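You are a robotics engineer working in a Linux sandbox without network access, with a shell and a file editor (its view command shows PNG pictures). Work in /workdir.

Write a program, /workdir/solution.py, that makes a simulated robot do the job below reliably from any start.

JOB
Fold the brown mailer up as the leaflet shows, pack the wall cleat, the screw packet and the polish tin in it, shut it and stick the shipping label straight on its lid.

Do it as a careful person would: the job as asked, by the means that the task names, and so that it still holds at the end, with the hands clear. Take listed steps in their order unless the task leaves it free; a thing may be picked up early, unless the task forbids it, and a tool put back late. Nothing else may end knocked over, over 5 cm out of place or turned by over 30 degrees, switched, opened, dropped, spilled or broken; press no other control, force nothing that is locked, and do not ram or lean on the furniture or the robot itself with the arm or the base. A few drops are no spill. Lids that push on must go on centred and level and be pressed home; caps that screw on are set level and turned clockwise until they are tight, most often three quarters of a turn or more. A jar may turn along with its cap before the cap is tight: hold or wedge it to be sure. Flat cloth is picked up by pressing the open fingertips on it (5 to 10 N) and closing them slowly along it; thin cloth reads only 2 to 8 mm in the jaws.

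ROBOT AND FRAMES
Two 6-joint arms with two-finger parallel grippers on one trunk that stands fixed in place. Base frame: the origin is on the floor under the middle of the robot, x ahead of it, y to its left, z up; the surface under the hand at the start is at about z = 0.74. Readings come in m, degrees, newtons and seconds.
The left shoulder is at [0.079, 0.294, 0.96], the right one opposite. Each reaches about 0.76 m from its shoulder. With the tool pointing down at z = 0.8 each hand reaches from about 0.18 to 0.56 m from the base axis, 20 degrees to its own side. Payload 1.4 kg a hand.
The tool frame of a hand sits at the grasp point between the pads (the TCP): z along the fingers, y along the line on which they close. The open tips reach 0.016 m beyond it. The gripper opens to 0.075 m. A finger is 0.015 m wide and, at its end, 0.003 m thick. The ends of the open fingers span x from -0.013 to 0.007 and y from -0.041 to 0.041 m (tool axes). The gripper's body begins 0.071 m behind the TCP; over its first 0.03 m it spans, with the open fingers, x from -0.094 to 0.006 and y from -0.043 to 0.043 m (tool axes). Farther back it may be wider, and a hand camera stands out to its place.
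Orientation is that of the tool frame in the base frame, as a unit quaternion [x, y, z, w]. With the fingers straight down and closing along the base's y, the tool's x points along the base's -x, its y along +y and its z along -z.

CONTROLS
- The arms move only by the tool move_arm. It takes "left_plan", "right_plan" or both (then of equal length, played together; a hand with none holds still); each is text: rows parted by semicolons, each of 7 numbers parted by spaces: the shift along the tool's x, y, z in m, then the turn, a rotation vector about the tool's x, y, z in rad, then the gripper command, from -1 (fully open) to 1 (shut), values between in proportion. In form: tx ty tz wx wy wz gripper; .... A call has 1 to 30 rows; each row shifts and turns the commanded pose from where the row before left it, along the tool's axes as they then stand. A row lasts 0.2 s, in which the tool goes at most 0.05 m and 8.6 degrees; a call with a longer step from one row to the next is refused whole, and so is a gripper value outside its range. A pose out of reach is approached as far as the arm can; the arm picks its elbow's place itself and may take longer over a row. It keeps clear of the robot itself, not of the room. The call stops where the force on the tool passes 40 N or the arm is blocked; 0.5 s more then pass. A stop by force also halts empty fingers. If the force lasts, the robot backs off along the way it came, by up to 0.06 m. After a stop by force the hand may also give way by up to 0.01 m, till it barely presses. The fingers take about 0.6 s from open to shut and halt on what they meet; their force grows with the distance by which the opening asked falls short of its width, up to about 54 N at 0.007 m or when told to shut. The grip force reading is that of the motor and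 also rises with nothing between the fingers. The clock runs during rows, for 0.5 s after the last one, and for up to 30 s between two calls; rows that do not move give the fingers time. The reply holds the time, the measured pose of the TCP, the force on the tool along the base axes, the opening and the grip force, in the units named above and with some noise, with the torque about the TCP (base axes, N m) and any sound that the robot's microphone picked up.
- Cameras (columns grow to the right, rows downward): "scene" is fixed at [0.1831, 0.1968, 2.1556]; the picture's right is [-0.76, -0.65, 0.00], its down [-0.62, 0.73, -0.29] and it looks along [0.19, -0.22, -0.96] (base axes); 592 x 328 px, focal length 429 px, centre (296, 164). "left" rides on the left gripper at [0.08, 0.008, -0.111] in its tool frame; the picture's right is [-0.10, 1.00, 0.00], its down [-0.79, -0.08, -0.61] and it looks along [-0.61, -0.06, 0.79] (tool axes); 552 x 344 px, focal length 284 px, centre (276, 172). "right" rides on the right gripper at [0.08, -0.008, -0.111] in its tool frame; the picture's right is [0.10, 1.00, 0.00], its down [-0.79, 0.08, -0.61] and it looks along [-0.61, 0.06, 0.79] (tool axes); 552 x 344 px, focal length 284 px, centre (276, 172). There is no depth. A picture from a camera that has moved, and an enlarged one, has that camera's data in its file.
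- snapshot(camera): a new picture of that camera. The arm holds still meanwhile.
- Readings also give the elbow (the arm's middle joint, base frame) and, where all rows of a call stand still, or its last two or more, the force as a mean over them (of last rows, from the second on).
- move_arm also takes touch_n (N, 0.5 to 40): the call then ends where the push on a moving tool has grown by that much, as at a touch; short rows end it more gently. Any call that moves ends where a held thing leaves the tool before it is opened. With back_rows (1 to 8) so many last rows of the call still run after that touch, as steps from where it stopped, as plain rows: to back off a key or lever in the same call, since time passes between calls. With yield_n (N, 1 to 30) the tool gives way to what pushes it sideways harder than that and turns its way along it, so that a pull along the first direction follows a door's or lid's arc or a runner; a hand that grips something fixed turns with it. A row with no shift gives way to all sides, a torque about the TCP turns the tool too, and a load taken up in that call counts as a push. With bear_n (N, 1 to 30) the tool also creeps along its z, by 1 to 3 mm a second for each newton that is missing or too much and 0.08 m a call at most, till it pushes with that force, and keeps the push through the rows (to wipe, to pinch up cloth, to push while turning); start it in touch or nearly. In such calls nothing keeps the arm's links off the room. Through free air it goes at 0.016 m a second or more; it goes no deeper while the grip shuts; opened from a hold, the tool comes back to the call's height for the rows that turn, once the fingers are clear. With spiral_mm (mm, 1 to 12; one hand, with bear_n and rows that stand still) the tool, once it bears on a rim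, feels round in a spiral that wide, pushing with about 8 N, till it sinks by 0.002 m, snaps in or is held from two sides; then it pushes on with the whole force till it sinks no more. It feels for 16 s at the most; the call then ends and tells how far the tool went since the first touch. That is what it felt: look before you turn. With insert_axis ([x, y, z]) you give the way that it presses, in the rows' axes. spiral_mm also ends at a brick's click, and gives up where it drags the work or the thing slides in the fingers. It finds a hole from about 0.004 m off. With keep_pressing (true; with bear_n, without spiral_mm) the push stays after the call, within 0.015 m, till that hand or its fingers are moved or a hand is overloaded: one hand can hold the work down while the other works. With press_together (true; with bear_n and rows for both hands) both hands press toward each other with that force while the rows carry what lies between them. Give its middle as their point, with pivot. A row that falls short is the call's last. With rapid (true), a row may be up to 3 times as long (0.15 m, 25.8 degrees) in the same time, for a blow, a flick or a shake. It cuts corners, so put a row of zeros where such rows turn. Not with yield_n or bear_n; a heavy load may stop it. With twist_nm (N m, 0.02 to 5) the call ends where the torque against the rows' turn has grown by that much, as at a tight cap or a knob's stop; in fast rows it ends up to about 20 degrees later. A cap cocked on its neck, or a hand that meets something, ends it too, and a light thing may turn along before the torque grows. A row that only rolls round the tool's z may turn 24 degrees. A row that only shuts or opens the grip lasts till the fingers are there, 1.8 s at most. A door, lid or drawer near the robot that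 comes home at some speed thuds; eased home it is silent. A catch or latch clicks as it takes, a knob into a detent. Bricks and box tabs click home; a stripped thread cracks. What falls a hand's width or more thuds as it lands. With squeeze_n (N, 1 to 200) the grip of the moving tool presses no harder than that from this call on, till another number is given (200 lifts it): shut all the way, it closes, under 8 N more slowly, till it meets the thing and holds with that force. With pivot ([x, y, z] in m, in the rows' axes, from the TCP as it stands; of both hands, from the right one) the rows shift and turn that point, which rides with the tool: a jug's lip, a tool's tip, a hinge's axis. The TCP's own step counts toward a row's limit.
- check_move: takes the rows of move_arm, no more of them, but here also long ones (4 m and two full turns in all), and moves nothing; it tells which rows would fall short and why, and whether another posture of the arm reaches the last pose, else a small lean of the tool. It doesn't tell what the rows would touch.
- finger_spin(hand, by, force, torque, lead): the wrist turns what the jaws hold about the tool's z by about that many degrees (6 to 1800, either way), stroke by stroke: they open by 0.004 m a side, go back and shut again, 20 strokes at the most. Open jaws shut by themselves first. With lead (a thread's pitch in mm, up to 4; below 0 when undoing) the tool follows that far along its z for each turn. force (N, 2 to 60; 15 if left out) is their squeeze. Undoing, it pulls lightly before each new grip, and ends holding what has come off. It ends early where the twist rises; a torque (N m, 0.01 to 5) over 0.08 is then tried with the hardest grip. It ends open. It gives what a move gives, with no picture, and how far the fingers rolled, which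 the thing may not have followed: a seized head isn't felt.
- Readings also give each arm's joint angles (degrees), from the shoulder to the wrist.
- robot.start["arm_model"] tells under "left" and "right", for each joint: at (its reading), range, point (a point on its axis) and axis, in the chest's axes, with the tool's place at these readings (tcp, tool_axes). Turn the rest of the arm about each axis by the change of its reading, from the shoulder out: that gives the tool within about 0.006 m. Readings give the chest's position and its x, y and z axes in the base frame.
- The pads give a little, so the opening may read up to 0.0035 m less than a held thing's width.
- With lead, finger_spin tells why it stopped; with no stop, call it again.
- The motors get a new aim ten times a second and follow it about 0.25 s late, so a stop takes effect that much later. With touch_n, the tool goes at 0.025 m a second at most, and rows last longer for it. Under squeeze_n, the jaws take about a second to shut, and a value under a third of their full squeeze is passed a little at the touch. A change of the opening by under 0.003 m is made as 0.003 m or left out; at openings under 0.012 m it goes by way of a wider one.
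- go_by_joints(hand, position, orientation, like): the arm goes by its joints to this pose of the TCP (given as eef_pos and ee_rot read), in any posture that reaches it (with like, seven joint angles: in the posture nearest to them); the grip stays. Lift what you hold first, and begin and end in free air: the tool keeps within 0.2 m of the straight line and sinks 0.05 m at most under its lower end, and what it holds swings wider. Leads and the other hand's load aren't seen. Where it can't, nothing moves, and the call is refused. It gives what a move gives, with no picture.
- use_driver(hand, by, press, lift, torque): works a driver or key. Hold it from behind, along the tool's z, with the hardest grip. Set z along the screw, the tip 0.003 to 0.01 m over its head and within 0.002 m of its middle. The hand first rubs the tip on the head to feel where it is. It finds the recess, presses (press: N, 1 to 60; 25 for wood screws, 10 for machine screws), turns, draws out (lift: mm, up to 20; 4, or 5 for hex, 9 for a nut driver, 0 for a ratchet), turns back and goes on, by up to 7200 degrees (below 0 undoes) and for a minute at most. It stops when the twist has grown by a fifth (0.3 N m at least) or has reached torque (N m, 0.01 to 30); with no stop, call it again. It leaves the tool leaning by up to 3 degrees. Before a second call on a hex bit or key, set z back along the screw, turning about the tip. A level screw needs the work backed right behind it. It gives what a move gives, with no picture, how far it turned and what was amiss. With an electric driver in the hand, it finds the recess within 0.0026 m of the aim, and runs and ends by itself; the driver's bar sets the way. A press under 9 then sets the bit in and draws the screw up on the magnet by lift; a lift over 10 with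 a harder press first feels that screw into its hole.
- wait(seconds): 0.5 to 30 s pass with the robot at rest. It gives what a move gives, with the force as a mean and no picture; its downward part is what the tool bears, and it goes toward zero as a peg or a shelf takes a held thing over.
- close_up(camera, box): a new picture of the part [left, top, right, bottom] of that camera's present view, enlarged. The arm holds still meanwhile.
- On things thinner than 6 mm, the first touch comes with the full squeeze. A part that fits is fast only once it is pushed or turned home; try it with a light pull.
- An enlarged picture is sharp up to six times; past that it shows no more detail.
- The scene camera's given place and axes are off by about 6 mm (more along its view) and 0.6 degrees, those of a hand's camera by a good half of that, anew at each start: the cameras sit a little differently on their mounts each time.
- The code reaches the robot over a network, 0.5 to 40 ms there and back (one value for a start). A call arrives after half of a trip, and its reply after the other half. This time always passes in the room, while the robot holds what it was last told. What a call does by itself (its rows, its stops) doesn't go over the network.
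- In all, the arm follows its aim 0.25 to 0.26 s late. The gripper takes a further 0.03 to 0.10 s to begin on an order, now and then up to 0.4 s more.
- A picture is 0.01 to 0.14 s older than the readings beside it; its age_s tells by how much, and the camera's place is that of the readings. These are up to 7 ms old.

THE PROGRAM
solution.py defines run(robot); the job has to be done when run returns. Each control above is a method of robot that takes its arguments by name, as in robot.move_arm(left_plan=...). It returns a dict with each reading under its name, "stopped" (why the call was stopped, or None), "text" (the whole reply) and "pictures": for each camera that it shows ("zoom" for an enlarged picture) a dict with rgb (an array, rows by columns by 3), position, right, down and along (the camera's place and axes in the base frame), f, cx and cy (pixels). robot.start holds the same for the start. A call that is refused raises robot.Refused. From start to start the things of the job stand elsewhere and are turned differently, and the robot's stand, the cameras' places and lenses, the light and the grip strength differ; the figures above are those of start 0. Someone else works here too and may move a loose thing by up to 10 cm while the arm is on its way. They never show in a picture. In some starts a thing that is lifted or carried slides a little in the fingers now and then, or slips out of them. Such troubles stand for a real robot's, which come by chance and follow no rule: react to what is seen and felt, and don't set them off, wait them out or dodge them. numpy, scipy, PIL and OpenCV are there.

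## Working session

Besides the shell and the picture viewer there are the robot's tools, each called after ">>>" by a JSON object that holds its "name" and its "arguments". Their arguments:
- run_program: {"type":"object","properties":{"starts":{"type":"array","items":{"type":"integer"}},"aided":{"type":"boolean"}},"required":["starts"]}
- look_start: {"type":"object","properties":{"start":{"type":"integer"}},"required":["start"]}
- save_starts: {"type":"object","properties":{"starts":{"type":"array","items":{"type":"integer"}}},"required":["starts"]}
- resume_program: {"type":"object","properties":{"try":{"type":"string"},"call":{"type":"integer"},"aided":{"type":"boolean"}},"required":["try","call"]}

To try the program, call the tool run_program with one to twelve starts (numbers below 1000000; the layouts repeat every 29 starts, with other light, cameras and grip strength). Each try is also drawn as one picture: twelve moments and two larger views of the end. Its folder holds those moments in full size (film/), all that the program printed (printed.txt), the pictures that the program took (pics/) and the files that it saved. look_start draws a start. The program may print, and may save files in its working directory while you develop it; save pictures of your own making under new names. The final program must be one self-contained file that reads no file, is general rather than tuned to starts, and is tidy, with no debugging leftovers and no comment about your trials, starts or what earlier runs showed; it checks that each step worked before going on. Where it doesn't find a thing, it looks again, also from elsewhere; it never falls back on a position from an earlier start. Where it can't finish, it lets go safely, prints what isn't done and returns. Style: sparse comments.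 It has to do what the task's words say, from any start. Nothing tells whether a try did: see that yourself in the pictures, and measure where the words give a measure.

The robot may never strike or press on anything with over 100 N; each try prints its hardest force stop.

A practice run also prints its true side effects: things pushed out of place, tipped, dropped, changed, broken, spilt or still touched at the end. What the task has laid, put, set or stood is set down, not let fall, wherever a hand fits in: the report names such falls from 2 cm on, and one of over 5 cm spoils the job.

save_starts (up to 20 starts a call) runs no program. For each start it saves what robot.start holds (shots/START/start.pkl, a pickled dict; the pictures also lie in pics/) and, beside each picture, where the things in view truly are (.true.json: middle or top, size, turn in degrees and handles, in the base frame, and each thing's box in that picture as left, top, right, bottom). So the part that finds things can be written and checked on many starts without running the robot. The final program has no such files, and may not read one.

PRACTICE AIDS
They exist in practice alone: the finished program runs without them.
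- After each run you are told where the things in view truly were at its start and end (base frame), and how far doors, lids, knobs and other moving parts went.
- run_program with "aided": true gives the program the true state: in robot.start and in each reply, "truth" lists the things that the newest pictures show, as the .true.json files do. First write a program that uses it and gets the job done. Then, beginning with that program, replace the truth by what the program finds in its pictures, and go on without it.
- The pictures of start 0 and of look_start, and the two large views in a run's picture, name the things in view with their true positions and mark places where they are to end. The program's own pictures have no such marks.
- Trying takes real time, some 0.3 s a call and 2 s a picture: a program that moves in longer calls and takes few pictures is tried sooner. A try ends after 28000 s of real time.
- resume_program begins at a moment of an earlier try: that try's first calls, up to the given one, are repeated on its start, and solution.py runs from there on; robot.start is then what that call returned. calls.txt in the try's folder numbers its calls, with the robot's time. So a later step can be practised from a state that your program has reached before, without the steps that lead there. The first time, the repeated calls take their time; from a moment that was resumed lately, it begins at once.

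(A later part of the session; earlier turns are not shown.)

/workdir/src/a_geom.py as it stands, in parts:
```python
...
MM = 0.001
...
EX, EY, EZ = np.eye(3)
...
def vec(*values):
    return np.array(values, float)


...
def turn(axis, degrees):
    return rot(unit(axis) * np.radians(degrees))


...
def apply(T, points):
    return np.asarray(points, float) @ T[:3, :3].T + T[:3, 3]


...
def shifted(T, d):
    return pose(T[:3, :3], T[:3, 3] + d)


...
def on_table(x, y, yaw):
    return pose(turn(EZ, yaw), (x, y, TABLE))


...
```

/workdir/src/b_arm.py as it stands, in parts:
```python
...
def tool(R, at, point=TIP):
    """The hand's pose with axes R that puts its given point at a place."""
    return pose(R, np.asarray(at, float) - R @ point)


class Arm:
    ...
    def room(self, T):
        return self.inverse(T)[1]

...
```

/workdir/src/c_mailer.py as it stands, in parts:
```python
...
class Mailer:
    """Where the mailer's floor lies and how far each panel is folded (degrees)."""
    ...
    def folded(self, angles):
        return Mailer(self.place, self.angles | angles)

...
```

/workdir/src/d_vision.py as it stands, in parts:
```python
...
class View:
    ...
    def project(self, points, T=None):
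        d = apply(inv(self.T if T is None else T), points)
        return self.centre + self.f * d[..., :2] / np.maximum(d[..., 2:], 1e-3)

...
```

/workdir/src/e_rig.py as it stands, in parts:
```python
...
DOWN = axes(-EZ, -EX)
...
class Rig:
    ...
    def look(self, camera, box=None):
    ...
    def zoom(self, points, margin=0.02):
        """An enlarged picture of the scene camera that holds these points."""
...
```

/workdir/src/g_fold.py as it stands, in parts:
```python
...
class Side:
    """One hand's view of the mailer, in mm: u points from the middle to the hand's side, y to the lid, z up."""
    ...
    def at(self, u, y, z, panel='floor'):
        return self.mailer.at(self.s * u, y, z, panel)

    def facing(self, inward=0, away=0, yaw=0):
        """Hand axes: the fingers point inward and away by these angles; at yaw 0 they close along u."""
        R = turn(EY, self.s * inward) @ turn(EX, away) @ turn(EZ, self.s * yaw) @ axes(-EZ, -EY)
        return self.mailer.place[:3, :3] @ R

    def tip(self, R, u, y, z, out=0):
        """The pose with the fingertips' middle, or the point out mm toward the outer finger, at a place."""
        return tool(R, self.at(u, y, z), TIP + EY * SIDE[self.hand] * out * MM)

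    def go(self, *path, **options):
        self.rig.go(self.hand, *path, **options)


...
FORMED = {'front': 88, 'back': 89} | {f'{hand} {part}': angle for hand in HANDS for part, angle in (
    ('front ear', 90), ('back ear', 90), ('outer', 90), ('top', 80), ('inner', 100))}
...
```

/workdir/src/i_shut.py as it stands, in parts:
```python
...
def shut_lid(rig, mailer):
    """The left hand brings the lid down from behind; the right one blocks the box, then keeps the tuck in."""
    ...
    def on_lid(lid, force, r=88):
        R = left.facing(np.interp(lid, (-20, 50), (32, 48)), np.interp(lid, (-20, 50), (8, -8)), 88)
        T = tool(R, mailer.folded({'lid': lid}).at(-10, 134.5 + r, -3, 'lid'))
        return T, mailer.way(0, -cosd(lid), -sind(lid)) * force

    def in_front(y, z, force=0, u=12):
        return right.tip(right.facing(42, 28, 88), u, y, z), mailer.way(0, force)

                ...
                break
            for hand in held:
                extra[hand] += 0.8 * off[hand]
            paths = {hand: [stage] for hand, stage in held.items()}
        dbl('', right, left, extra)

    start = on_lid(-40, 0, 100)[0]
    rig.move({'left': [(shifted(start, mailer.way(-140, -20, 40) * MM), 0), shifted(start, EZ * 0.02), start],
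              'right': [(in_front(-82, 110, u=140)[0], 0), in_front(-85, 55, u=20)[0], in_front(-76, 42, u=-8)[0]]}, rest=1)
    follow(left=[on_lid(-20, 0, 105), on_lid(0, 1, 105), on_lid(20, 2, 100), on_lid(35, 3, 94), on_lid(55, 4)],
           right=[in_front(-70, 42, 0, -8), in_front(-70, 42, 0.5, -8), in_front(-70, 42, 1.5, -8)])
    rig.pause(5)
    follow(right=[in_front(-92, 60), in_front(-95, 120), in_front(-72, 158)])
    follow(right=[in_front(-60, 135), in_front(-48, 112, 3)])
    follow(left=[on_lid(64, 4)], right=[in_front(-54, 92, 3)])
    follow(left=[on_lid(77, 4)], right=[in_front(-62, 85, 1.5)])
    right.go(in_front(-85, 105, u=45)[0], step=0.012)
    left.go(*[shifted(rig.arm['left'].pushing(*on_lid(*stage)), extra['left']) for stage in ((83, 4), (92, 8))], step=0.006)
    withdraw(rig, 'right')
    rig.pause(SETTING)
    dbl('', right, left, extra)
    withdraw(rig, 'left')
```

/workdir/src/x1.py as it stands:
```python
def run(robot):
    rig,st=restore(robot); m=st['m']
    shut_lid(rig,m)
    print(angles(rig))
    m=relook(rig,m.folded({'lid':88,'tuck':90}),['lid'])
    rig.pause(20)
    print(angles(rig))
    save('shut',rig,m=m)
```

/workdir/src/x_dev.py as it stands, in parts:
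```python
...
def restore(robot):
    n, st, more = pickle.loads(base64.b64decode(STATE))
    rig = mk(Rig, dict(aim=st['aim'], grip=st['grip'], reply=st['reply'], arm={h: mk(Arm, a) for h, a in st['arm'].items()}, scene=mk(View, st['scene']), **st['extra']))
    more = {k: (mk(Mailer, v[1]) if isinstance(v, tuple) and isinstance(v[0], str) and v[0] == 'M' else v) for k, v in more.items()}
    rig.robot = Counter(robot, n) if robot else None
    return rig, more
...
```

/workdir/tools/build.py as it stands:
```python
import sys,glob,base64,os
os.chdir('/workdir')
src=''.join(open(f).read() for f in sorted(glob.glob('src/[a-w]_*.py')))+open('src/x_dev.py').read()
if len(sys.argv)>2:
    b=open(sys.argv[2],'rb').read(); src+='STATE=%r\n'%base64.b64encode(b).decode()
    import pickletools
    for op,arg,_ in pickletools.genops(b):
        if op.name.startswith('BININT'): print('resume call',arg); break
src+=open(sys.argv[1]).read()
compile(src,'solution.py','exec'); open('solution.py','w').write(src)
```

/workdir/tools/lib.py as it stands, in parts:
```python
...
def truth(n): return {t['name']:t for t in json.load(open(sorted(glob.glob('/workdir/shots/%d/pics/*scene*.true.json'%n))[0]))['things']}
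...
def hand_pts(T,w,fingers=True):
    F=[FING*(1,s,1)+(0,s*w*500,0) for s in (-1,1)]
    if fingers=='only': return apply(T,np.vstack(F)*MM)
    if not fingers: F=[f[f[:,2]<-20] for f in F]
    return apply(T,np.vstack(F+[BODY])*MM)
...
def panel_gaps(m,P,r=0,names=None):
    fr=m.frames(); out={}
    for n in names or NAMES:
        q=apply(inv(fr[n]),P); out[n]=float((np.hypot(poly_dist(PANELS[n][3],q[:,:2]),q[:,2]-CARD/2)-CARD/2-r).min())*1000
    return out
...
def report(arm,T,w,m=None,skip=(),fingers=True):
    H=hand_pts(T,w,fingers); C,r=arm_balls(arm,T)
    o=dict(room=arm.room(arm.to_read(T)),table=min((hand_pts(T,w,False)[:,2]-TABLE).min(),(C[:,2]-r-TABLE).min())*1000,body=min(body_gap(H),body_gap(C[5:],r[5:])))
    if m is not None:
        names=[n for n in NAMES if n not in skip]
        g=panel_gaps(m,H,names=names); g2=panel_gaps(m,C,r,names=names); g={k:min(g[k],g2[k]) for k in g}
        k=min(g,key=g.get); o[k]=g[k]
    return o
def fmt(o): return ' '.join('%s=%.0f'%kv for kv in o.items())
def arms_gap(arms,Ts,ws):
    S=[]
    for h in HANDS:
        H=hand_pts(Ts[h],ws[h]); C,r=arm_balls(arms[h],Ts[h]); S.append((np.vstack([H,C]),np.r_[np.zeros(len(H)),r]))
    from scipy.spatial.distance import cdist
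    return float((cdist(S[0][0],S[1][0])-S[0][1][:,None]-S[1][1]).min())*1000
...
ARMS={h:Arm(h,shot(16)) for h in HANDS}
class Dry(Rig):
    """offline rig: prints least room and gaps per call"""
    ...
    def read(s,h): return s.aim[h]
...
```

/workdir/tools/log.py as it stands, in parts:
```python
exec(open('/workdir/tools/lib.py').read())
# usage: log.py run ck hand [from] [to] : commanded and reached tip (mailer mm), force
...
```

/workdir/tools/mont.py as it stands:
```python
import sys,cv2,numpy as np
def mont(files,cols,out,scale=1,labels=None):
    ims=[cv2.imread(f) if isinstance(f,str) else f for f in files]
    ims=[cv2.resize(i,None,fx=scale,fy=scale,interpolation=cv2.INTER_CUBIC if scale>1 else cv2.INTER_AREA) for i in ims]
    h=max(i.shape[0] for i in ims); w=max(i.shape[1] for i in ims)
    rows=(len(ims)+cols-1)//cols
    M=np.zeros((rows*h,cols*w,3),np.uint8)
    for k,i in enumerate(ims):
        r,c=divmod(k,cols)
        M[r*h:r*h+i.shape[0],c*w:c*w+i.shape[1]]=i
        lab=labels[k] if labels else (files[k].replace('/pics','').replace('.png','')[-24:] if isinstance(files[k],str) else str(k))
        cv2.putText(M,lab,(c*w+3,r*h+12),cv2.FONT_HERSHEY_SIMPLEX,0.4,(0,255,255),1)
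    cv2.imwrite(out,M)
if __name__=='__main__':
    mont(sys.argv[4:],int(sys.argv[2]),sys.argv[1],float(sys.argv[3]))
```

>>> {"name": "resume_program", "arguments": {"try": "058_start16", "call": 339, "aided": true}}

```text
start 16: the program ran to its end; ended at 645 s after 38 calls; force stops 0; side effects: none; picture: runs/062_start16/film.png
truly, at the start (base frame, m): brown mailer middle [0.359, -0.008, 0.741], turned -86.0 degrees; wall cleat middle [0.361, 0.336, 0.748], turned 73.0 degrees; brown mailer inside top [0.363, -0.008, 0.743], turned -86.0 degrees; screw packet middle [0.631, 0.23, 0.748], turned -30.0 degrees; polish tin middle [0.496, 0.379, 0.748], turned -11.0 degrees; shipping label middle [0.49, -0.328, 0.815], turned -81.0 degrees; brown mailer left inner wall middle [0.345, 0.204, 0.741], turned to 0.0 degrees (shut 90.0, open 0.0); brown mailer left wall top middle [0.347, 0.167, 0.741], turned to 0.0 degrees (shut 90.0, open 0.0); brown mailer left outer wall middle [0.35, 0.129, 0.741], turned to 0.0 degrees (shut 90.0, open 0.0); brown mailer left front ear middle [0.252, 0.114, 0.741], turned to -0.0 degrees (shut 90.0, open 0.0); brown mailer left back ear middle [0.449, 0.128, 0.741], turned to 0.0 degrees (shut 90.0, open 0.0); brown mailer right inner wall middle [0.373, -0.221, 0.741], turned to 0.0 degrees (shut 90.0, open 0.0); label feeder middle [0.522, -0.323, 0.777], turned -81.0 degrees; brown mailer left lid wing middle [0.55, 0.123, 0.741], turned to 0.0 degrees (shut 90.0, open 0.0); brown mailer front wall middle [0.26, -0.015, 0.741], turned to 0.0 degrees (shut 90.0, open 0.0); brown mailer right wall top middle [0.371, -0.184, 0.741], turned to 0.0 degrees (shut 90.0, open 0.0)
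truly, at the end (base frame, m): brown mailer middle [0.258, -0.025, 0.741], turned -71.0 degrees; wall cleat middle [0.298, -0.013, 0.751], turned 19.0 degrees; brown mailer inside top [0.262, -0.024, 0.743], turned -71.0 degrees; screw packet middle [0.235, 0.018, 0.751], turned -163.0 degrees; polish tin middle [0.257, -0.064, 0.751], turned 0.0 degrees; shipping label middle [0.49, -0.328, 0.815], turned -81.0 degrees; brown mailer right lid wing middle [0.307, -0.104, 0.864], turned to 92.5 degrees (shut 90.0, open 0.0); brown mailer right wall top middle [0.291, -0.119, 0.811], turned to 81.7 degrees (shut 90.0, open 0.0); brown mailer left lid wing middle [0.246, 0.067, 0.864], turned to 92.3 degrees (shut 90.0, open 0.0); brown mailer right outer wall middle [0.292, -0.122, 0.776], turned to 89.7 degrees (shut 90.0, open 0.0); brown mailer right inner wall middle [0.29, -0.116, 0.777], turned to 97.6 degrees (shut 90.0, open 0.0); brown mailer left wall top middle [0.225, 0.07, 0.811], turned to 78.5 degrees (shut 90.0, open 0.0); brown mailer tuck flap middle [0.276, -0.019, 0.962], turned to -7.7 degrees (shut 90.0, open 0.0); brown mailer left outer wall middle [0.224, 0.073, 0.776], turned to 89.7 degrees (shut 90.0, open 0.0); brown mailer left inner wall middle [0.226, 0.066, 0.778], turned to 100.7 degrees (shut 90.0, open 0.0); label feeder middle [0.522, -0.323, 0.777], turned -81.0 degrees
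truly, parts that move: brown mailer left inner wall turns from 90 (shut) to 0 (open) degrees: 0 at the start, 0 to 100.7 on the way, 100.7 at the end; brown mailer left wall top turns from 90 (shut) to 0 (open) degrees: 0 at the start, 0 to 78.7 on the way, 78.5 at the end; brown mailer left outer wall turns from 90 (shut) to 0 (open) degrees: 0 at the start, 0 to 89.7 on the way, 89.7 at the end; brown mailer left front ear turns from 90 (shut) to 0 (open) degrees: -0 at the start, -0 to -0 on the way, -0 at the end; brown mailer left back ear turns from 90 (shut) to 0 (open) degrees: 0 at the start, 0 to 89.6 on the way, 89.6 at the end; brown mailer right inner wall turns from 90 (shut) to 0 (open) degrees: 0 at the start, 0 to 97.6 on the way, 97.6 at the end; brown mailer left lid wing turns from 90 (shut) to 0 (open) degrees: 0 at the start, 0 to 92.6 on the way, 92.3 at the end; brown mailer front wall turns from 90 (shut) to 0 (open) degrees: 0 at the start, 0 to 91 on the way, 90.6 at the end
    [array([-1.5, -8.3, -3.5]), array([-3.6, -1. ,  1.5])]
    [array([-1.9, -6.4, -1.9]), array([-3.9,  3.8,  4.4])]
    [array([-2.2, -5.9, -1.7]), array([-4.4,  3.6,  5.6])]
 [ -3.6 -73.6  36.4] [ -7.8   4.2 127.5] [-9.5  5.1  9.3] [ -4.6 -16.6  -5.7] [344] ([0.359, -0.008, 0.741], -87.0, 0) lid=46 tuck=82
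    [array([0.5, 7.8, 1.5]), array([ 8. , -7.1, -6.5])]
    [array([2.2, 8.5, 2.1]), array([ 0.6,  0.1, -1.4])]
    [array([1.8, 5.4, 2.7]), array([ 0.4, -0.3, -1.2])]
 [ 11.6 -71.7 159.2] [-11.8  -7.2 123. ] [-2.2 -0.7  2.1] [-1.   0.8 -0.6] [349] ([0.327, -0.009, 0.741], -83.0, 0) lid=37 tuck=-8
    [array([4.2, 6.4, 3.5]), array([ 0.1, -7.1, -5.8])]
    [array([ 1. , -1.6,  0.7]), array([ 1.4, -3.9, -3.8])]
    [array([ 0.5, -1. ,  0.5]), array([-0.3,  0.1, -0.1])]
 [ 12.3 -48.1 112.1] [-10.5  -0.7 125.3] [-1.  -9.5 -5.6] [3.2 4.7 2.8] [353] ([0.327, -0.009, 0.741], -83.0, 0) lid=32 tuck=-18
    [array([-2.1, -6.9, -1.6]), array([-0.6,  1.4,  0.8])]
    [array([-2.1, -5.6, -1.2]), array([-0.4,  0.7,  1.6])]
    [array([-1.1, -1.8, -0.6]), array([ 0.1, -0.1,  0.3])]
 [ 11.9 -53.9  91.7] [ -8.9  -7.8 114.9] [-1.8 -7.9 -3.7] [-0.2 -5.3  0.5] [357] ([0.321, -0.009, 0.741], -82.0, 0) lid=38 tuck=-32
    [array([ -4.1, -10.4,  -7.4]), array([-1.4,  4.3,  3.3])]
    [array([ -6. , -11.1,  -4.7]), array([ 1. ,  0.9, -0. ])]
    [array([-5.1, -6.3, -3.8]), array([ 0.4, -0.1,  0.1])]
 [ 11.6 -61.9  84.9] [ -4.9 -11.2  99.8] [-1.8 -3.7 -0.9] [-12.3 -27.6 -12.2] [361] ([0.316, -0.01, 0.741], -81.0, 0) lid=45 tuck=-52
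 [315.1 -98.8 220.6] [-32.5 -48.5  50.6] [-1.8 -3.7 -0.9] [-12.3 -27.6 -12.2] [368] ([0.258, -0.025, 0.741], -70.0, 0) lid=17
[372] ([0.258, -0.025, 0.741], -71.0, 0) tuck=-8
  refit [362.6   9.3] -87.5 4 {'lid': 84} ([0.258, -0.025, 0.741], -71.0)
[377] ([0.258, -0.025, 0.741], -71.0, 0) tuck=-8
CK shut 377 t 644.5
```

```bash
cd /workdir && python3 - <<'E'
exec(open('/workdir/tools/lib.py').read())
for X in (0.36,0.39):
  m=Mailer(on_table(X,0,-90),FORMED|{'left wing':93,'right wing':93}); r=Side(Dry(),m,'right'); l=Side(Dry(),m,'left')
  for lean,away,yaw in ((42,28,88),(25,42,88),(15,45,88),(25,48,88),(10,52,88),(0,45,88),(0,52,88)):
    R=r.facing(lean,away,yaw); o=[]
    for u,y,z in ((-8,-71,42),(0,-90,60),(0,-72,158),(0,-48,112),(0,-62,85)):
        T=r.tip(R,u,y,z); q=report(ARMS['right'],T,0); o.append('%3.0f/%3.0f'%(q['room'],q['body']))
    T=r.tip(R,-8,-71,42); g=min(panel_gaps(m.folded({'lid':a,'tuck':84}),hand_pts(T,0),names=['tuck'])['tuck'] for a in range(30,56,3))
    TL=tool(l.facing(35,-5,88),m.folded({'lid':75}).at(-10,222,-3,'lid'))
    print(X,lean,away,o,'tuck %.0f'%g,'arms %.0f'%arms_gap(ARMS,{'left':TL,'right':r.tip(R,5,-62,85)},{'left':0,'right':0}))
E
```

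```text
0.36 42 28 [' 27/ 25', ' 23/ 16', ' 35/ 52', ' 32/ 58', ' 28/ 44'] tuck -1 arms 10
0.36 25 42 [' 38/ 14', ' 35/ -5', ' 45/ 57', ' 42/ 37', ' 38/ 23'] tuck 9 arms 28
0.36 15 45 [' 46/  9', ' 44/ -6', ' 50/ 59', ' 49/ 40', ' 46/ 19'] tuck 13 arms 33
0.36 25 48 [' 38/  5', ' 35/-14', ' 43/ 48', ' 40/ 28', ' 37/ 14'] tuck 13 arms 38
0.36 10 52 [' 41/ -2', ' 39/-11', ' 41/ 49', ' 43/ 35', ' 41/ 14'] tuck 20 arms 43
0.36 0 45 [' 45/  7', ' 45/ -2', ' 45/ 61', ' 46/ 40', ' 46/ 26'] tuck 19 arms 32
0.36 0 52 [' 38/ -5', ' 37/ -7', ' 38/ 50', ' 39/ 35', ' 39/ 21'] tuck 25 arms 42
0.39 42 28 [' 31/ 35', ' 27/ 42', ' 39/ 68', ' 37/ 88', ' 32/ 67'] tuck -1 arms 10
0.39 25 42 [' 40/ 19', ' 37/ 25', ' 47/ 63', ' 44/ 67', ' 41/ 53'] tuck 9 arms 28
0.39 15 45 [' 48/ 16', ' 45/ 20', ' 53/ 67', ' 51/ 62', ' 48/ 48'] tuck 13 arms 33
0.39 25 48 [' 39/  7', ' 37/ 16', ' 45/ 57', ' 42/ 58', ' 39/ 44'] tuck 13 arms 38
0.39 10 52 [' 43/ -1', ' 42/  9', ' 43/ 58', ' 45/ 53', ' 44/ 37'] tuck 20 arms 43
0.39 0 45 [' 47/ 12', ' 46/ 18', ' 47/ 67', ' 48/ 70', ' 47/ 46'] tuck 19 arms 32
0.39 0 52 [' 40/ -5', ' 39/  9', ' 40/ 59', ' 41/ 54', ' 40/ 37'] tuck 25 arms 42
```

```bash
cd /workdir && python3 - <<'E'
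s=open('src/i_shut.py').read()
s=s.replace("def in_front(y, z, force=0, u=12):","def in_front(y, z, force=0, u=0):").replace("right.facing(42, 28, 88)","right.facing(3, 44, 88)")
s=s.replace("(in_front(-82, 110, u=140)[0], 0), in_front(-85, 55, u=20)[0], in_front(-76, 42, u=-8)[0]","(in_front(-90, 130, u=160)[0], 0), in_front(-88, 90)[0], in_front(-77, 50, u=-8)[0]")
s=s.replace("in_front(-70, 42, 0, -8), in_front(-70, 42, 0.5, -8), in_front(-70, 42, 1.5, -8)","in_front(-70, 47, 0, -8), in_front(-70, 47, 0.5, -8), in_front(-70, 47, 1.5, -8)")
s=s.replace("in_front(-92, 60), in_front(-95, 120), in_front(-72, 158)","in_front(-80, 58), in_front(-95, 85), in_front(-95, 120), in_front(-72, 158)")
s=s.replace("on_lid(20, 2, 100), on_lid(35, 3, 94), on_lid(55, 4)","on_lid(20, 1.5, 100), on_lid(35, 2, 94), on_lid(52, 2.5)").replace("on_lid(64, 4)","on_lid(63, 3)").replace("on_lid(77, 4)","on_lid(76, 3)")
s=s.replace("(32, 48)","(32, 36)")
open('src/i_shut.py','w').write(s)
E
python3 - <<'E'
exec(open('/workdir/tools/lib.py').read())
m=Mailer(on_table(0.36,0,-90),FORMED|{'left wing':93,'right wing':93})
d=Dry(m,skip=('lid','tuck','left wing','right wing')); import io,contextlib
with contextlib.redirect_stdout(io.StringIO()): shut_lid(d,m)
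print(fmt(d.worst), d.n)
E
python3 tools/build.py src/x1.py runs/058_start16/ck_tuck.pkl
```

```text
l:room=13 l:table=97 l:body=107 l:left outer=125 r:room=13 r:table=68 r:body=-1 r:right outer=109 arms=34 r:right top=195 l:left top=85 r:front=26 l:back=93 l:front=51 11
resume call 339
```

>>> {"name": "resume_program", "arguments": {"try": "058_start16", "call": 339, "aided": true}}

```text
start 16: the program ran to its end; ended at 634 s after 25 calls; force stops 0; side effects: none; picture: runs/063_start16/film.png
truly, at the start (base frame, m): brown mailer middle [0.359, -0.008, 0.741], turned -86.0 degrees; wall cleat middle [0.361, 0.336, 0.748], turned 73.0 degrees; brown mailer inside top [0.363, -0.008, 0.743], turned -86.0 degrees; screw packet middle [0.631, 0.23, 0.748], turned -30.0 degrees; polish tin middle [0.496, 0.379, 0.748], turned -11.0 degrees; shipping label middle [0.49, -0.328, 0.815], turned -81.0 degrees; brown mailer left inner wall middle [0.345, 0.204, 0.741], turned to 0.0 degrees (shut 90.0, open 0.0); brown mailer left wall top middle [0.347, 0.167, 0.741], turned to 0.0 degrees (shut 90.0, open 0.0); brown mailer left outer wall middle [0.35, 0.129, 0.741], turned to 0.0 degrees (shut 90.0, open 0.0); brown mailer left front ear middle [0.252, 0.114, 0.741], turned to -0.0 degrees (shut 90.0, open 0.0); brown mailer left back ear middle [0.449, 0.128, 0.741], turned to 0.0 degrees (shut 90.0, open 0.0); brown mailer right inner wall middle [0.373, -0.221, 0.741], turned to 0.0 degrees (shut 90.0, open 0.0); label feeder middle [0.522, -0.323, 0.777], turned -81.0 degrees; brown mailer left lid wing middle [0.55, 0.123, 0.741], turned to 0.0 degrees (shut 90.0, open 0.0); brown mailer front wall middle [0.26, -0.015,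 0.741], turned to 0.0 degrees (shut 90.0, open 0.0); brown mailer right wall top middle [0.371, -0.184, 0.741], turned to 0.0 degrees (shut 90.0, open 0.0)
truly, at the end (base frame, m): brown mailer middle [0.359, -0.008, 0.741], turned -88.0 degrees; shipping label middle [0.49, -0.328, 0.815], turned -81.0 degrees; brown mailer left wall top middle [0.354, 0.092, 0.811], turned to 78.7 degrees (shut 90.0, open 0.0); brown mailer right wall top middle [0.363, -0.108, 0.811], turned to 81.7 degrees (shut 90.0, open 0.0); brown mailer left front ear middle [0.318, 0.091, 0.775], turned to 89.6 degrees (shut 90.0, open 0.0); brown mailer left outer wall middle [0.354, 0.096, 0.776], turned to 89.7 degrees (shut 90.0, open 0.0); brown mailer left inner wall middle [0.355, 0.088, 0.778], turned to 100.6 degrees (shut 90.0, open 0.0); brown mailer left lid wing middle [0.355, 0.083, 0.782], turned to 92.5 degrees (shut 90.0, open 0.0); brown mailer right outer wall middle [0.363, -0.111, 0.776], turned to 89.7 degrees (shut 90.0, open 0.0); brown mailer right inner wall middle [0.362, -0.104, 0.777], turned to 97.6 degrees (shut 90.0, open 0.0); brown mailer right lid wing middle [0.362, -0.099, 0.782], turned to 92.7 degrees (shut 90.0, open 0.0); label feeder middle [0.522, -0.323, 0.777], turned -81.0 degrees; brown mailer lid middle [0.359, -0.008, 0.808], turned to 91.0 degrees (shut 90.0, open 0.0); brown mailer front wall middle [0.293, -0.011, 0.776], turned to 89.2 degrees (shut 90.0, open 0.0); brown mailer tuck flap middle [0.296, -0.01, 0.775], turned to 88.7 degrees (shut 90.0, open 0.0); brown mailer back wall middle [0.423, -0.005, 0.776], turned to 91.1 degrees (shut 90.0, open 0.0)
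truly, parts that move: brown mailer left inner wall turns from 90 (shut) to 0 (open) degrees: 0 at the start, 0 to 100.6 on the way, 100.6 at the end; brown mailer left wall top turns from 90 (shut) to 0 (open) degrees: 0 at the start, 0 to 78.7 on the way, 78.7 at the end; brown mailer left outer wall turns from 90 (shut) to 0 (open) degrees: 0 at the start, 0 to 89.7 on the way, 89.7 at the end; brown mailer left front ear turns from 90 (shut) to 0 (open) degrees: -0 at the start, -0 to 89.6 on the way, 89.6 at the end; brown mailer left back ear turns from 90 (shut) to 0 (open) degrees: 0 at the start, 0 to 0 on the way, 0 at the end; brown mailer right inner wall turns from 90 (shut) to 0 (open) degrees: 0 at the start, 0 to 97.6 on the way, 97.6 at the end; brown mailer left lid wing turns from 90 (shut) to 0 (open) degrees: 0 at the start, 0 to 92.6 on the way, 92.5 at the end; brown mailer front wall turns from 90 (shut) to 0 (open) degrees: 0 at the start, 0 to 91.1 on the way, 89.2 at the end
    [array([ 3.1,  1. , -0.2]), array([-2.5, -1.6,  0.3])]
 [ -5.5 -68.4  46.7] [-13.1   0.2 129.4] [0. 0. 0.] [0. 0. 0.] [342] ([0.358, -0.008, 0.741], -88.0, 0) lid=48 tuck=84
    [array([3.2, 1.3, 0.2]), array([-0.9, -2.7,  1.2])]
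 [  0.9 -69.3 156.8] [-13.2  -0.1 129. ] [0. 0. 0.] [0. 0. 0.] [345] ([0.358, -0.008, 0.741], -88.0, 0) lid=49 tuck=84
    [array([3.2, 2.6, 0.9]), array([-3.5, -3.6, -3.5])]
    [array([2.2, 1.2, 0.7]), array([-0.9, -1.8, -0. ])]
 [  0.9 -46.2 112. ] [-12.2  -0.  128.6] [-2.8 -2.9 -2.8] [2.6 2.1 0.7] [348] ([0.359, -0.008, 0.741], -88.0, 0) lid=49 tuck=117
    [array([1.8, 2.1, 2. ]), array([-0.3, -1.1, -0.3])]
 [  0.3 -52.9  92.3] [-11.8 -10.9 113.7] [-2.8 -2.9 -2.8] [2.6 2.1 0.7] [350] ([0.359, -0.008, 0.741], -88.0, 0) lid=62 tuck=117
    [array([1.3, 1. , 0.8]), array([0.3, 1.1, 0.9])]
 [ -0.3 -63.1  84.1] [-11.3 -18.1  96.7] [-2.8 -2.9 -2.8] [2.6 2.1 0.7] [352] ([0.359, -0.008, 0.741], -88.0, 0) lid=74 tuck=104
 [316.1 -99.8 220.2] [-12.4 -21.2  71.5] [-2.8 -2.9 -2.8] [2.6 2.1 0.7] [357] ([0.359, -0.008, 0.741], -88.0, 0) lid=91 tuck=89
[361] ([0.359, -0.008, 0.741], -88.0, 0) lid=91
  refit [357.1  -1.3] -86.4 250 {'lid': 87} ([0.359, -0.008, 0.741], -88.0)
[364] ([0.359, -0.008, 0.741], -88.0, 0) lid=91 tuck=89
CK shut 364 t 633.6
```

```bash
cd /workdir && cat src/d_vision.py src/d_wares.py && python3 - <<'E'
exec(open('/workdir/tools/lib.py').read())
T=truth(16)
for k in T:
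    if 'label' in k or 'leaf' in k.lower(): print(T[k])
E
```

```text
# ---------------------------------------------------------------- seeing

class View:
    """A picture with its camera's pose T (columns: right, down, along)."""

    def __init__(self, picture, camera):
        self.camera, self.rgb = camera, picture['rgb']
        self.f, self.centre = picture['f'], vec(picture['cx'], picture['cy'])
        u, _, vt = np.linalg.svd(np.c_[picture['right'], picture['down'], picture['along']])
        self.given = pose(u @ vt, picture['position'])
        self.T = self.given
        self.size = vec(*self.rgb.shape[1::-1])
        smooth = cv2.GaussianBlur(self.rgb.astype(np.float32), (0, 0), 0.7)
        self.light = smooth.mean(2)
        self.warm = (smooth[..., 0] - smooth[..., 1]) / (self.light + 10)
        self.yellow = (smooth[..., 1] - smooth[..., 2]) / (self.light + 10)

    def project(self, points, T=None):
        d = apply(inv(self.T if T is None else T), points)
        return self.centre + self.f * d[..., :2] / np.maximum(d[..., 2:], 1e-3)

    def rays(self, pixels):
        d = (np.asarray(pixels, float) - self.centre) / self.f
        return np.concatenate([d, np.ones(d.shape[:-1] + (1,))], -1) @ self.T[:3, :3].T

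    def on_level(self, pixels, z):
        d = self.rays(pixels)
        return self.T[:3, 3] + d * ((z - self.T[2, 3]) / d[..., 2:])

    def sample(self, image, pixels, outside=np.nan):
        return map_coordinates(image, [pixels[..., 1] - 0.5, pixels[..., 0] - 0.5], order=1, cval=outside)


def grid(low, high, step, z):
    x, y = np.meshgrid(np.arange(low[0], high[0], step), np.arange(low[1], high[1], step))
    return np.stack([x, y, np.full_like(x, z)], -1)


def find_blank(view):
    """Best match of the flat blank's shape to the card-coloured part of the scene: pose and score."""
    step, low = 4 * MM, vec(-0.25, -0.85)
    pixels = view.project(grid(low, (1.15, 0.75), step, TABLE))
    warm, yellow = view.sample(view.warm, pixels, 0), view.sample(view.yellow, pixels, 0)
    green = warm < -0.08
    card = (warm > 0.1) & (warm < 0.45) & (yellow > 0.1)
    evidence = (card * 1.0 - green * 1.0).astype(np.float32)
    best = (-np.inf, None)
    for yaw in range(-180, 180, 3):
        shape = np.zeros((181, 181), np.uint8)
        for panel in PANELS.values():
            corners = panel[3] @ turn(EZ, yaw)[:2, :2].T / step + 90
            cv2.fillPoly(shape, [np.round(corners * 16).astype(np.int32)], 1, shift=4)
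        ring = cv2.dilate(shape, np.ones((9, 9), np.uint8)) - shape
        match = cv2.matchTemplate(evidence, shape.astype(np.float32) - ring, cv2.TM_CCORR)
        _, score, _, spot = cv2.minMaxLoc(match)
        score /= shape.sum() + ring.sum()
        if score > best[0]:
            best = (score, on_table(*(low + (vec(*spot) + 90) * step), yaw))
    return best[1], best[0]


def rim_in_view(view, mailer, T):
    """The edge points that stand out against the background, and their outward normals."""
    frames = mailer.frames()
    stack = np.array([frames[name] for name in NAMES])[RIM_PANEL]
    points = np.einsum('nij,nj->ni', stack[:, :3, :3], RIM) + stack[:, :3, 3]
    out, up = np.einsum('nij,nj->ni', stack[:, :3, :3], RIM_OUT), stack[:, :3, 2]
    sight = T[:3, 3] - points
    lean = -np.sign((sight * out).sum(1) * (sight * up).sum(1))
    return points + up * (lean * CARD / 2)[:, None], out, up, frames


def edge_offsets(view, pixels, normals, span):
    """Along each normal, how far off the step from card colour to another lies, and its height."""
    s = np.arange(-span - 2, span + 2.01, 0.5)
    line = pixels[:, None] + s[:, None] * normals[:, None]
    warm = view.sample(view.warm, line)
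    lit = view.sample(view.light, line, 0) > 0.4 * np.percentile(view.light, 75)
    drop = np.nan_to_num(warm[:, :-4] - warm[:, 4:]) * (lit[:, :-4] & lit[:, 4:] & (warm[:, :-4] < 0.5))
    k, rows = np.clip(drop.argmax(1), 2, drop.shape[1] - 3), np.arange(len(pixels))
    near = np.stack([drop[rows, k + j] for j in range(-2, 3)], 1).clip(0) ** 2
    return s[2:-2][k] + 0.5 * (near @ np.arange(-2, 3)) / (near.sum(1) + 1e-9), drop[rows, k]


def fit_flat(views, mailer, spans, sd=(0.01, 0.05)):
    """Fits one camera's pose to the blank's outline: pose, its information matrix, points that fit."""
    T = start = views[0].T
    prior = np.diag(np.repeat(sd, 3) ** -2.0)
    flat = ~np.any([inside(panel[3], (RIM + 5 * MM * RIM_OUT)[:, :2]) for panel in PANELS.values()], 0)
    for span in spans:
        points, out, up, _ = rim_in_view(views[0], mailer, T)
        found = []
        for view in views:
            pixels = view.project(points, T)
            along = view.project(points + np.cross(up, out) * MM, T) - pixels
            normals = along[:, ::-1] * (1, -1) / (np.linalg.norm(along, axis=1)[:, None] + 1e-9)
            normals *= np.sign(((view.project(points + out * MM, T) - pixels) * normals).sum(1))[:, None]
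            offset, height = edge_offsets(view, pixels, normals, span)
            ok = flat & (height > 0.1)
            found.append((view, points[ok], normals[ok], ((pixels * normals).sum(1) + offset)[ok]))

        def misfit(T):
            return np.concatenate([(v.project(p, T) * n).sum(1) - aim for v, p, n, aim in found])

        for _ in range(4):
            r = misfit(T)
            J = np.stack([(misfit(T @ nudge(d)) - r) / 1e-5 for d in np.eye(6) * 1e-5], 1)
            w = 1 / (1 + (r / (0.15 * span)) ** 2) / (0.3 * span) ** 2
            info = J.T @ (J * w[:, None])
            T = T @ nudge(-np.linalg.solve(info + prior, J.T @ (w * r) + prior @ gap(start, T)))
    return T, info, int((np.abs(r) < 1).sum())


def fingertips(view, hand_pose):
    """Pixels of the two open fingers' points, or None where they do not stand out."""
    spots = []
    for side in (-1, 1):
        point = vec(5, side * 38.3, 16) * MM
        pixel, behind = view.project(apply(hand_pose, [point, point - EZ * 5 * MM + EY * side * MM]))
        scale = view.f / 284
        patch = pixel + grid((-16 * scale,) * 2, (16 * scale,) * 2, 0.25 * scale, 0)[..., :2]
        light = view.sample(view.light, patch, 255)
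        dark, bright = np.percentile(light, 3), np.percentile(light, 60)
        if bright < 1.6 * dark + 8:
            return None
        count, labels, stats, _ = cv2.connectedComponentsWithStats((light < (dark + bright) / 2).astype(np.uint8))
        finger = patch[labels == 1 + stats[1:, cv2.CC_STAT_AREA].argmax()]
        depth = finger @ unit(pixel - behind)
        spots.append(finger[depth > depth.max() - 1.5 * scale].mean(0))
    return np.array(spots)



def rim_points(mailer):
    frames = mailer.frames()
    stack = np.array([frames[name] for name in NAMES])[RIM_PANEL]
    return np.einsum('nij,nj->ni', stack[:, :3, :3], RIM) + stack[:, :3, 3]


def refit(views, mailer, free=(), spans=(10, 6, 3, 2), sd=(0.01, 0.05, 15)):
    """Fits the mailer's place and the free panels' angles to its outline against the table."""
    spread = np.r_[sd[0], sd[0], sd[1], [sd[2]] * len(free)]

    def varied(x):
        return Mailer(mailer.place @ nudge(vec(x[0], x[1], 0, 0, 0, x[2])),
                      mailer.angles | {name: mailer.angles[name] + d for name, d in zip(free, x[3:])})

    x = np.zeros(len(spread))
    for span in spans:
        guess, found = varied(x), []
        for view in views:
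            points, out, up, frames = rim_in_view(view, guess, view.T)
            pixels = view.project(points)
            along = view.project(points + np.cross(up, out) * MM) - pixels
            normals = along[:, ::-1] * (1, -1) / (np.linalg.norm(along, axis=1)[:, None] + 1e-9)
            normals *= np.sign(((view.project(points + out * MM) - pixels) * normals).sum(1))[:, None]
            offset, height = edge_offsets(view, pixels, normals, span)
            eye = view.T[:3, 3]
            behind = view.on_level(pixels + normals * 4, TABLE - 5 * MM)
            ok = (height > 0.1) & ~guess.hidden(eye, behind, frames)
            found.append((view, ok, (points - rim_points(guess))[ok], normals[ok],
                          ((pixels * normals).sum(1) + offset)[ok]))

        def misfit(x):
            rim = rim_points(varied(x))
            return np.concatenate([(v.project(rim[ok] + d) * n).sum(1) - aim for v, ok, d, n, aim in found])

        for _ in range(3):
            r = misfit(x)
            J = np.stack([(misfit(x + d) - r) / 1e-3 for d in np.diag(spread) * 1e-3], 1)
            w = 1 / (1 + (r / (0.15 * span)) ** 2) / (0.3 * span) ** 2
            x = x - spread * np.linalg.solve(J.T @ (J * w[:, None]) + np.eye(len(x)), J.T @ (w * r) + x / spread)
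    return varied(x), int((np.abs(r) < 1).sum())


ITEMS = {'wall cleat': (44, 130), 'screw packet': (48, 70), 'polish tin': (52, 52)}
THICK = 16 * MM


def item_outline(name):
    """Corners of an item's foot; x runs across its narrow side."""
    a, b = vec(*ITEMS[name]) * MM / 2
    if a == b:
        return np.array([(a * cosd(t), a * sind(t), 0) for t in range(0, 360, 15)])
    return vec((a, b, 0), (-a, b, 0), (-a, -b, 0), (a, -b, 0))


def item_mask(view, name):
    warm, yellow = view.warm, view.yellow
    mask = {'wall cleat': (warm > 0.27) & (yellow > 0.3 * warm) & (yellow < 0.85 * warm),
            'screw packet': yellow < -0.18,
            'polish tin': (warm > 0.35) & (yellow < 0.25 * warm)}[name].astype(np.uint8)
    kernel = np.ones((3, 3), np.uint8)
    return cv2.morphologyEx(cv2.morphologyEx(mask, cv2.MORPH_CLOSE, kernel), cv2.MORPH_OPEN, kernel)


def hull(points):
    return cv2.convexHull(np.float32(points))[:, 0]


def find_item(view, name, level=TABLE):
    """The pose of an item that lies flat at a level and how well its shape fits (0 to 1), or None."""
    foot = item_outline(name)
    corners = np.vstack([foot, foot + EZ * THICK])
    area = cv2.contourArea(np.float32(foot[:, :2]))
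    best = (None, 0)
    for contour in cv2.findContours(item_mask(view, name), cv2.RETR_EXTERNAL, cv2.CHAIN_APPROX_NONE)[0]:
        pixels = hull(contour[:, 0] + 0.5)
        if len(pixels) < 4 or view.rays(pixels)[:, 2].max() > -0.1:
            continue
        ground = np.float32(view.on_level(pixels, level + THICK / 2)[:, :2])
        if not 0.6 < cv2.contourArea(ground) / area < 2.2:
            continue
        centre, (w, h), yaw = cv2.minAreaRect(ground)
        rim = np.concatenate([np.linspace(a, b, 1 + int(norm(b - a) / 2), endpoint=False)
                              for a, b in zip(pixels, np.roll(pixels, -1, 0))])

        def placed(x):
            return pose(turn(EZ, x[2]), (x[0] * MM, x[1] * MM, level))

        def misfit(x):
            shape = hull(view.project(apply(placed(x), corners)))
            return [cv2.pointPolygonTest(shape, (float(u), float(v)), True) - 0.5 for u, v in rim]

        x = vec(centre[0] / MM, centre[1] / MM, yaw + 90 * (w > h))
        x += least_squares(lambda d: misfit(x + d - 100), np.full(3, 100.0), diff_step=1e-3, loss='soft_l1').x - 100
        shape = hull(view.project(apply(placed(x), corners)))
        common = cv2.intersectConvexConvex(shape, pixels)[0]
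        overlap = common / (cv2.contourArea(shape) + cv2.contourArea(pixels) - common)
        if overlap > best[1]:
            best = (placed(x), overlap)
    return best
{'name': 'shipping label', 'centre': [0.49, -0.328, 0.815], 'size': [0.092, 0.1, 0.0], 'yaw': -81.0, 'tilt': 0, 'foot_top_z': [0.814, 0.816], 'box': [352, 214, 393, 256]}
{'name': 'label feeder', 'centre': [0.522, -0.323, 0.777], 'size': [0.12, 0.118, 0.075], 'yaw': -81.0, 'tilt': 0, 'foot_top_z': [0.74, 0.815], 'box': [352, 203, 404, 252]}
```

```bash
cd /workdir && cat > src/x1.py <<'E'
def run(robot):
    rig,st=restore(robot); m=st['m']
    L=on_table(0.49,-0.328,-81); L[2,3]=0.815
    rig.zoom(apply(L,vec((-60,-60,0),(60,60,0),(60,-60,0),(-60,60,0))*MM),0.01)
    for R,p in ((turn(EZ,9)@turn(EY,-25)@DOWN,(0.40,-0.34,0.89)),(turn(EZ,9)@turn(EY,-50)@DOWN,(0.39,-0.345,0.85)),(turn(EZ,-50)@turn(EY,-40)@DOWN,(0.42,-0.24,0.86))):
        T=tool(R,p); print(rig.arm['right'].room(T))
        rig.go('right',shifted(T,EZ*0.05),T,rest=2)
        v=rig.look('right'); c=v.project(L[None,:3,3])[0]
        rig.look('right',np.r_[c-(92,57),c+(92,57)])
        rig.go('right',shifted(T,EZ*0.08))
    print({k:v for k,v in rig.robot.truth.items() if 'label' in k})
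E
python3 tools/build.py src/x1.py runs/063_start16/ck_shut.pkl
```

```text
resume call 364
```

>>> {"name": "resume_program", "arguments": {"try": "063_start16", "call": 364, "aided": true}}

```text
start 16: the program ran to its end; ended at 644 s after 13 calls; force stops 0; side effects: none; picture: runs/064_start16/film.png
truly, at the start (base frame, m): brown mailer middle [0.359, -0.008, 0.741], turned -86.0 degrees; wall cleat middle [0.361, 0.336, 0.748], turned 73.0 degrees; brown mailer inside top [0.363, -0.008, 0.743], turned -86.0 degrees; screw packet middle [0.631, 0.23, 0.748], turned -30.0 degrees; polish tin middle [0.496, 0.379, 0.748], turned -11.0 degrees; shipping label middle [0.49, -0.328, 0.815], turned -81.0 degrees; brown mailer left inner wall middle [0.345, 0.204, 0.741], turned to 0.0 degrees (shut 90.0, open 0.0); brown mailer left wall top middle [0.347, 0.167, 0.741], turned to 0.0 degrees (shut 90.0, open 0.0); brown mailer left outer wall middle [0.35, 0.129, 0.741], turned to 0.0 degrees (shut 90.0, open 0.0); brown mailer left front ear middle [0.252, 0.114, 0.741], turned to -0.0 degrees (shut 90.0, open 0.0); brown mailer left back ear middle [0.449, 0.128, 0.741], turned to 0.0 degrees (shut 90.0, open 0.0); brown mailer right inner wall middle [0.373, -0.221, 0.741], turned to 0.0 degrees (shut 90.0, open 0.0); label feeder middle [0.522, -0.323, 0.777], turned -81.0 degrees; brown mailer left lid wing middle [0.55, 0.123, 0.741], turned to 0.0 degrees (shut 90.0, open 0.0); brown mailer front wall middle [0.26, -0.015, 0.741], turned to 0.0 degrees (shut 90.0, open 0.0); brown mailer right wall top middle [0.371, -0.184, 0.741], turned to 0.0 degrees (shut 90.0, open 0.0)
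truly, at the end (base frame, m): brown mailer middle [0.359, -0.008, 0.741], turned -88.0 degrees; wall cleat middle [0.397, -0.008, 0.751], turned 0.0 degrees; brown mailer inside top [0.363, -0.008, 0.743], turned -88.0 degrees; screw packet middle [0.343, 0.036, 0.751], turned -178.0 degrees; polish tin middle [0.341, -0.043, 0.751], turned -18.0 degrees; shipping label middle [0.49, -0.328, 0.815], turned -81.0 degrees; brown mailer right wall top middle [0.363, -0.108, 0.811], turned to 81.7 degrees (shut 90.0, open 0.0); label feeder middle [0.522, -0.323, 0.777], turned -81.0 degrees; brown mailer right outer wall middle [0.363, -0.111, 0.776], turned to 89.7 degrees (shut 90.0, open 0.0); brown mailer right inner wall middle [0.362, -0.104, 0.777], turned to 97.6 degrees (shut 90.0, open 0.0); brown mailer lid middle [0.359, -0.008, 0.808], turned to 91.0 degrees (shut 90.0, open 0.0); brown mailer left wall top middle [0.354, 0.092, 0.811], turned to 78.7 degrees (shut 90.0, open 0.0); brown mailer back wall middle [0.423, -0.005, 0.776], turned to 91.1 degrees (shut 90.0, open 0.0); brown mailer left outer wall middle [0.354, 0.096, 0.776], turned to 89.7 degrees (shut 90.0, open 0.0); brown mailer left inner wall middle [0.355, 0.088, 0.778], turned to 100.6 degrees (shut 90.0, open 0.0); brown mailer left lid wing middle [0.355, 0.083, 0.782], turned to 92.5 degrees (shut 90.0, open 0.0)
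truly, parts that move: brown mailer left inner wall turns from 90 (shut) to 0 (open) degrees: 0 at the start, 0 to 100.6 on the way, 100.6 at the end; brown mailer left wall top turns from 90 (shut) to 0 (open) degrees: 0 at the start, 0 to 78.7 on the way, 78.7 at the end; brown mailer left outer wall turns from 90 (shut) to 0 (open) degrees: 0 at the start, 0 to 89.7 on the way, 89.7 at the end; brown mailer left front ear turns from 90 (shut) to 0 (open) degrees: -0 at the start, -0 to -0 on the way, -0 at the end; brown mailer left back ear turns from 90 (shut) to 0 (open) degrees: 0 at the start, 0 to 0 on the way, 0 at the end; brown mailer right inner wall turns from 90 (shut) to 0 (open) degrees: 0 at the start, 0 to 97.6 on the way, 97.6 at the end; brown mailer left lid wing turns from 90 (shut) to 0 (open) degrees: 0 at the start, 0 to 92.6 on the way, 92.5 at the end; brown mailer front wall turns from 90 (shut) to 0 (open) degrees: 0 at the start, 0 to 91.1 on the way, 89.2 at the end
54.655705605388455
21.831376563951288
50.313102696738085
{'shipping label': {'name': 'shipping label', 'centre': [0.49, -0.328, 0.815], 'size': [0.092, 0.1, 0.0], 'yaw': -81.0, 'tilt': 0, 'foot_top_z': [0.814, 0.816], 'call': 377}, 'label feeder': {'name': 'label feeder', 'centre': [0.522, -0.323, 0.777], 'size': [0.12, 0.118, 0.075], 'yaw': -81.0, 'tilt': 0, 'foot_top_z': [0.74, 0.815], 'call': 377}}
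```

```bash
cd /workdir && python3 tools/mont.py v/a.png 3 1 $(ls runs/064_start16/pics/*.png | tail -7)
```

```text
(no output)
```

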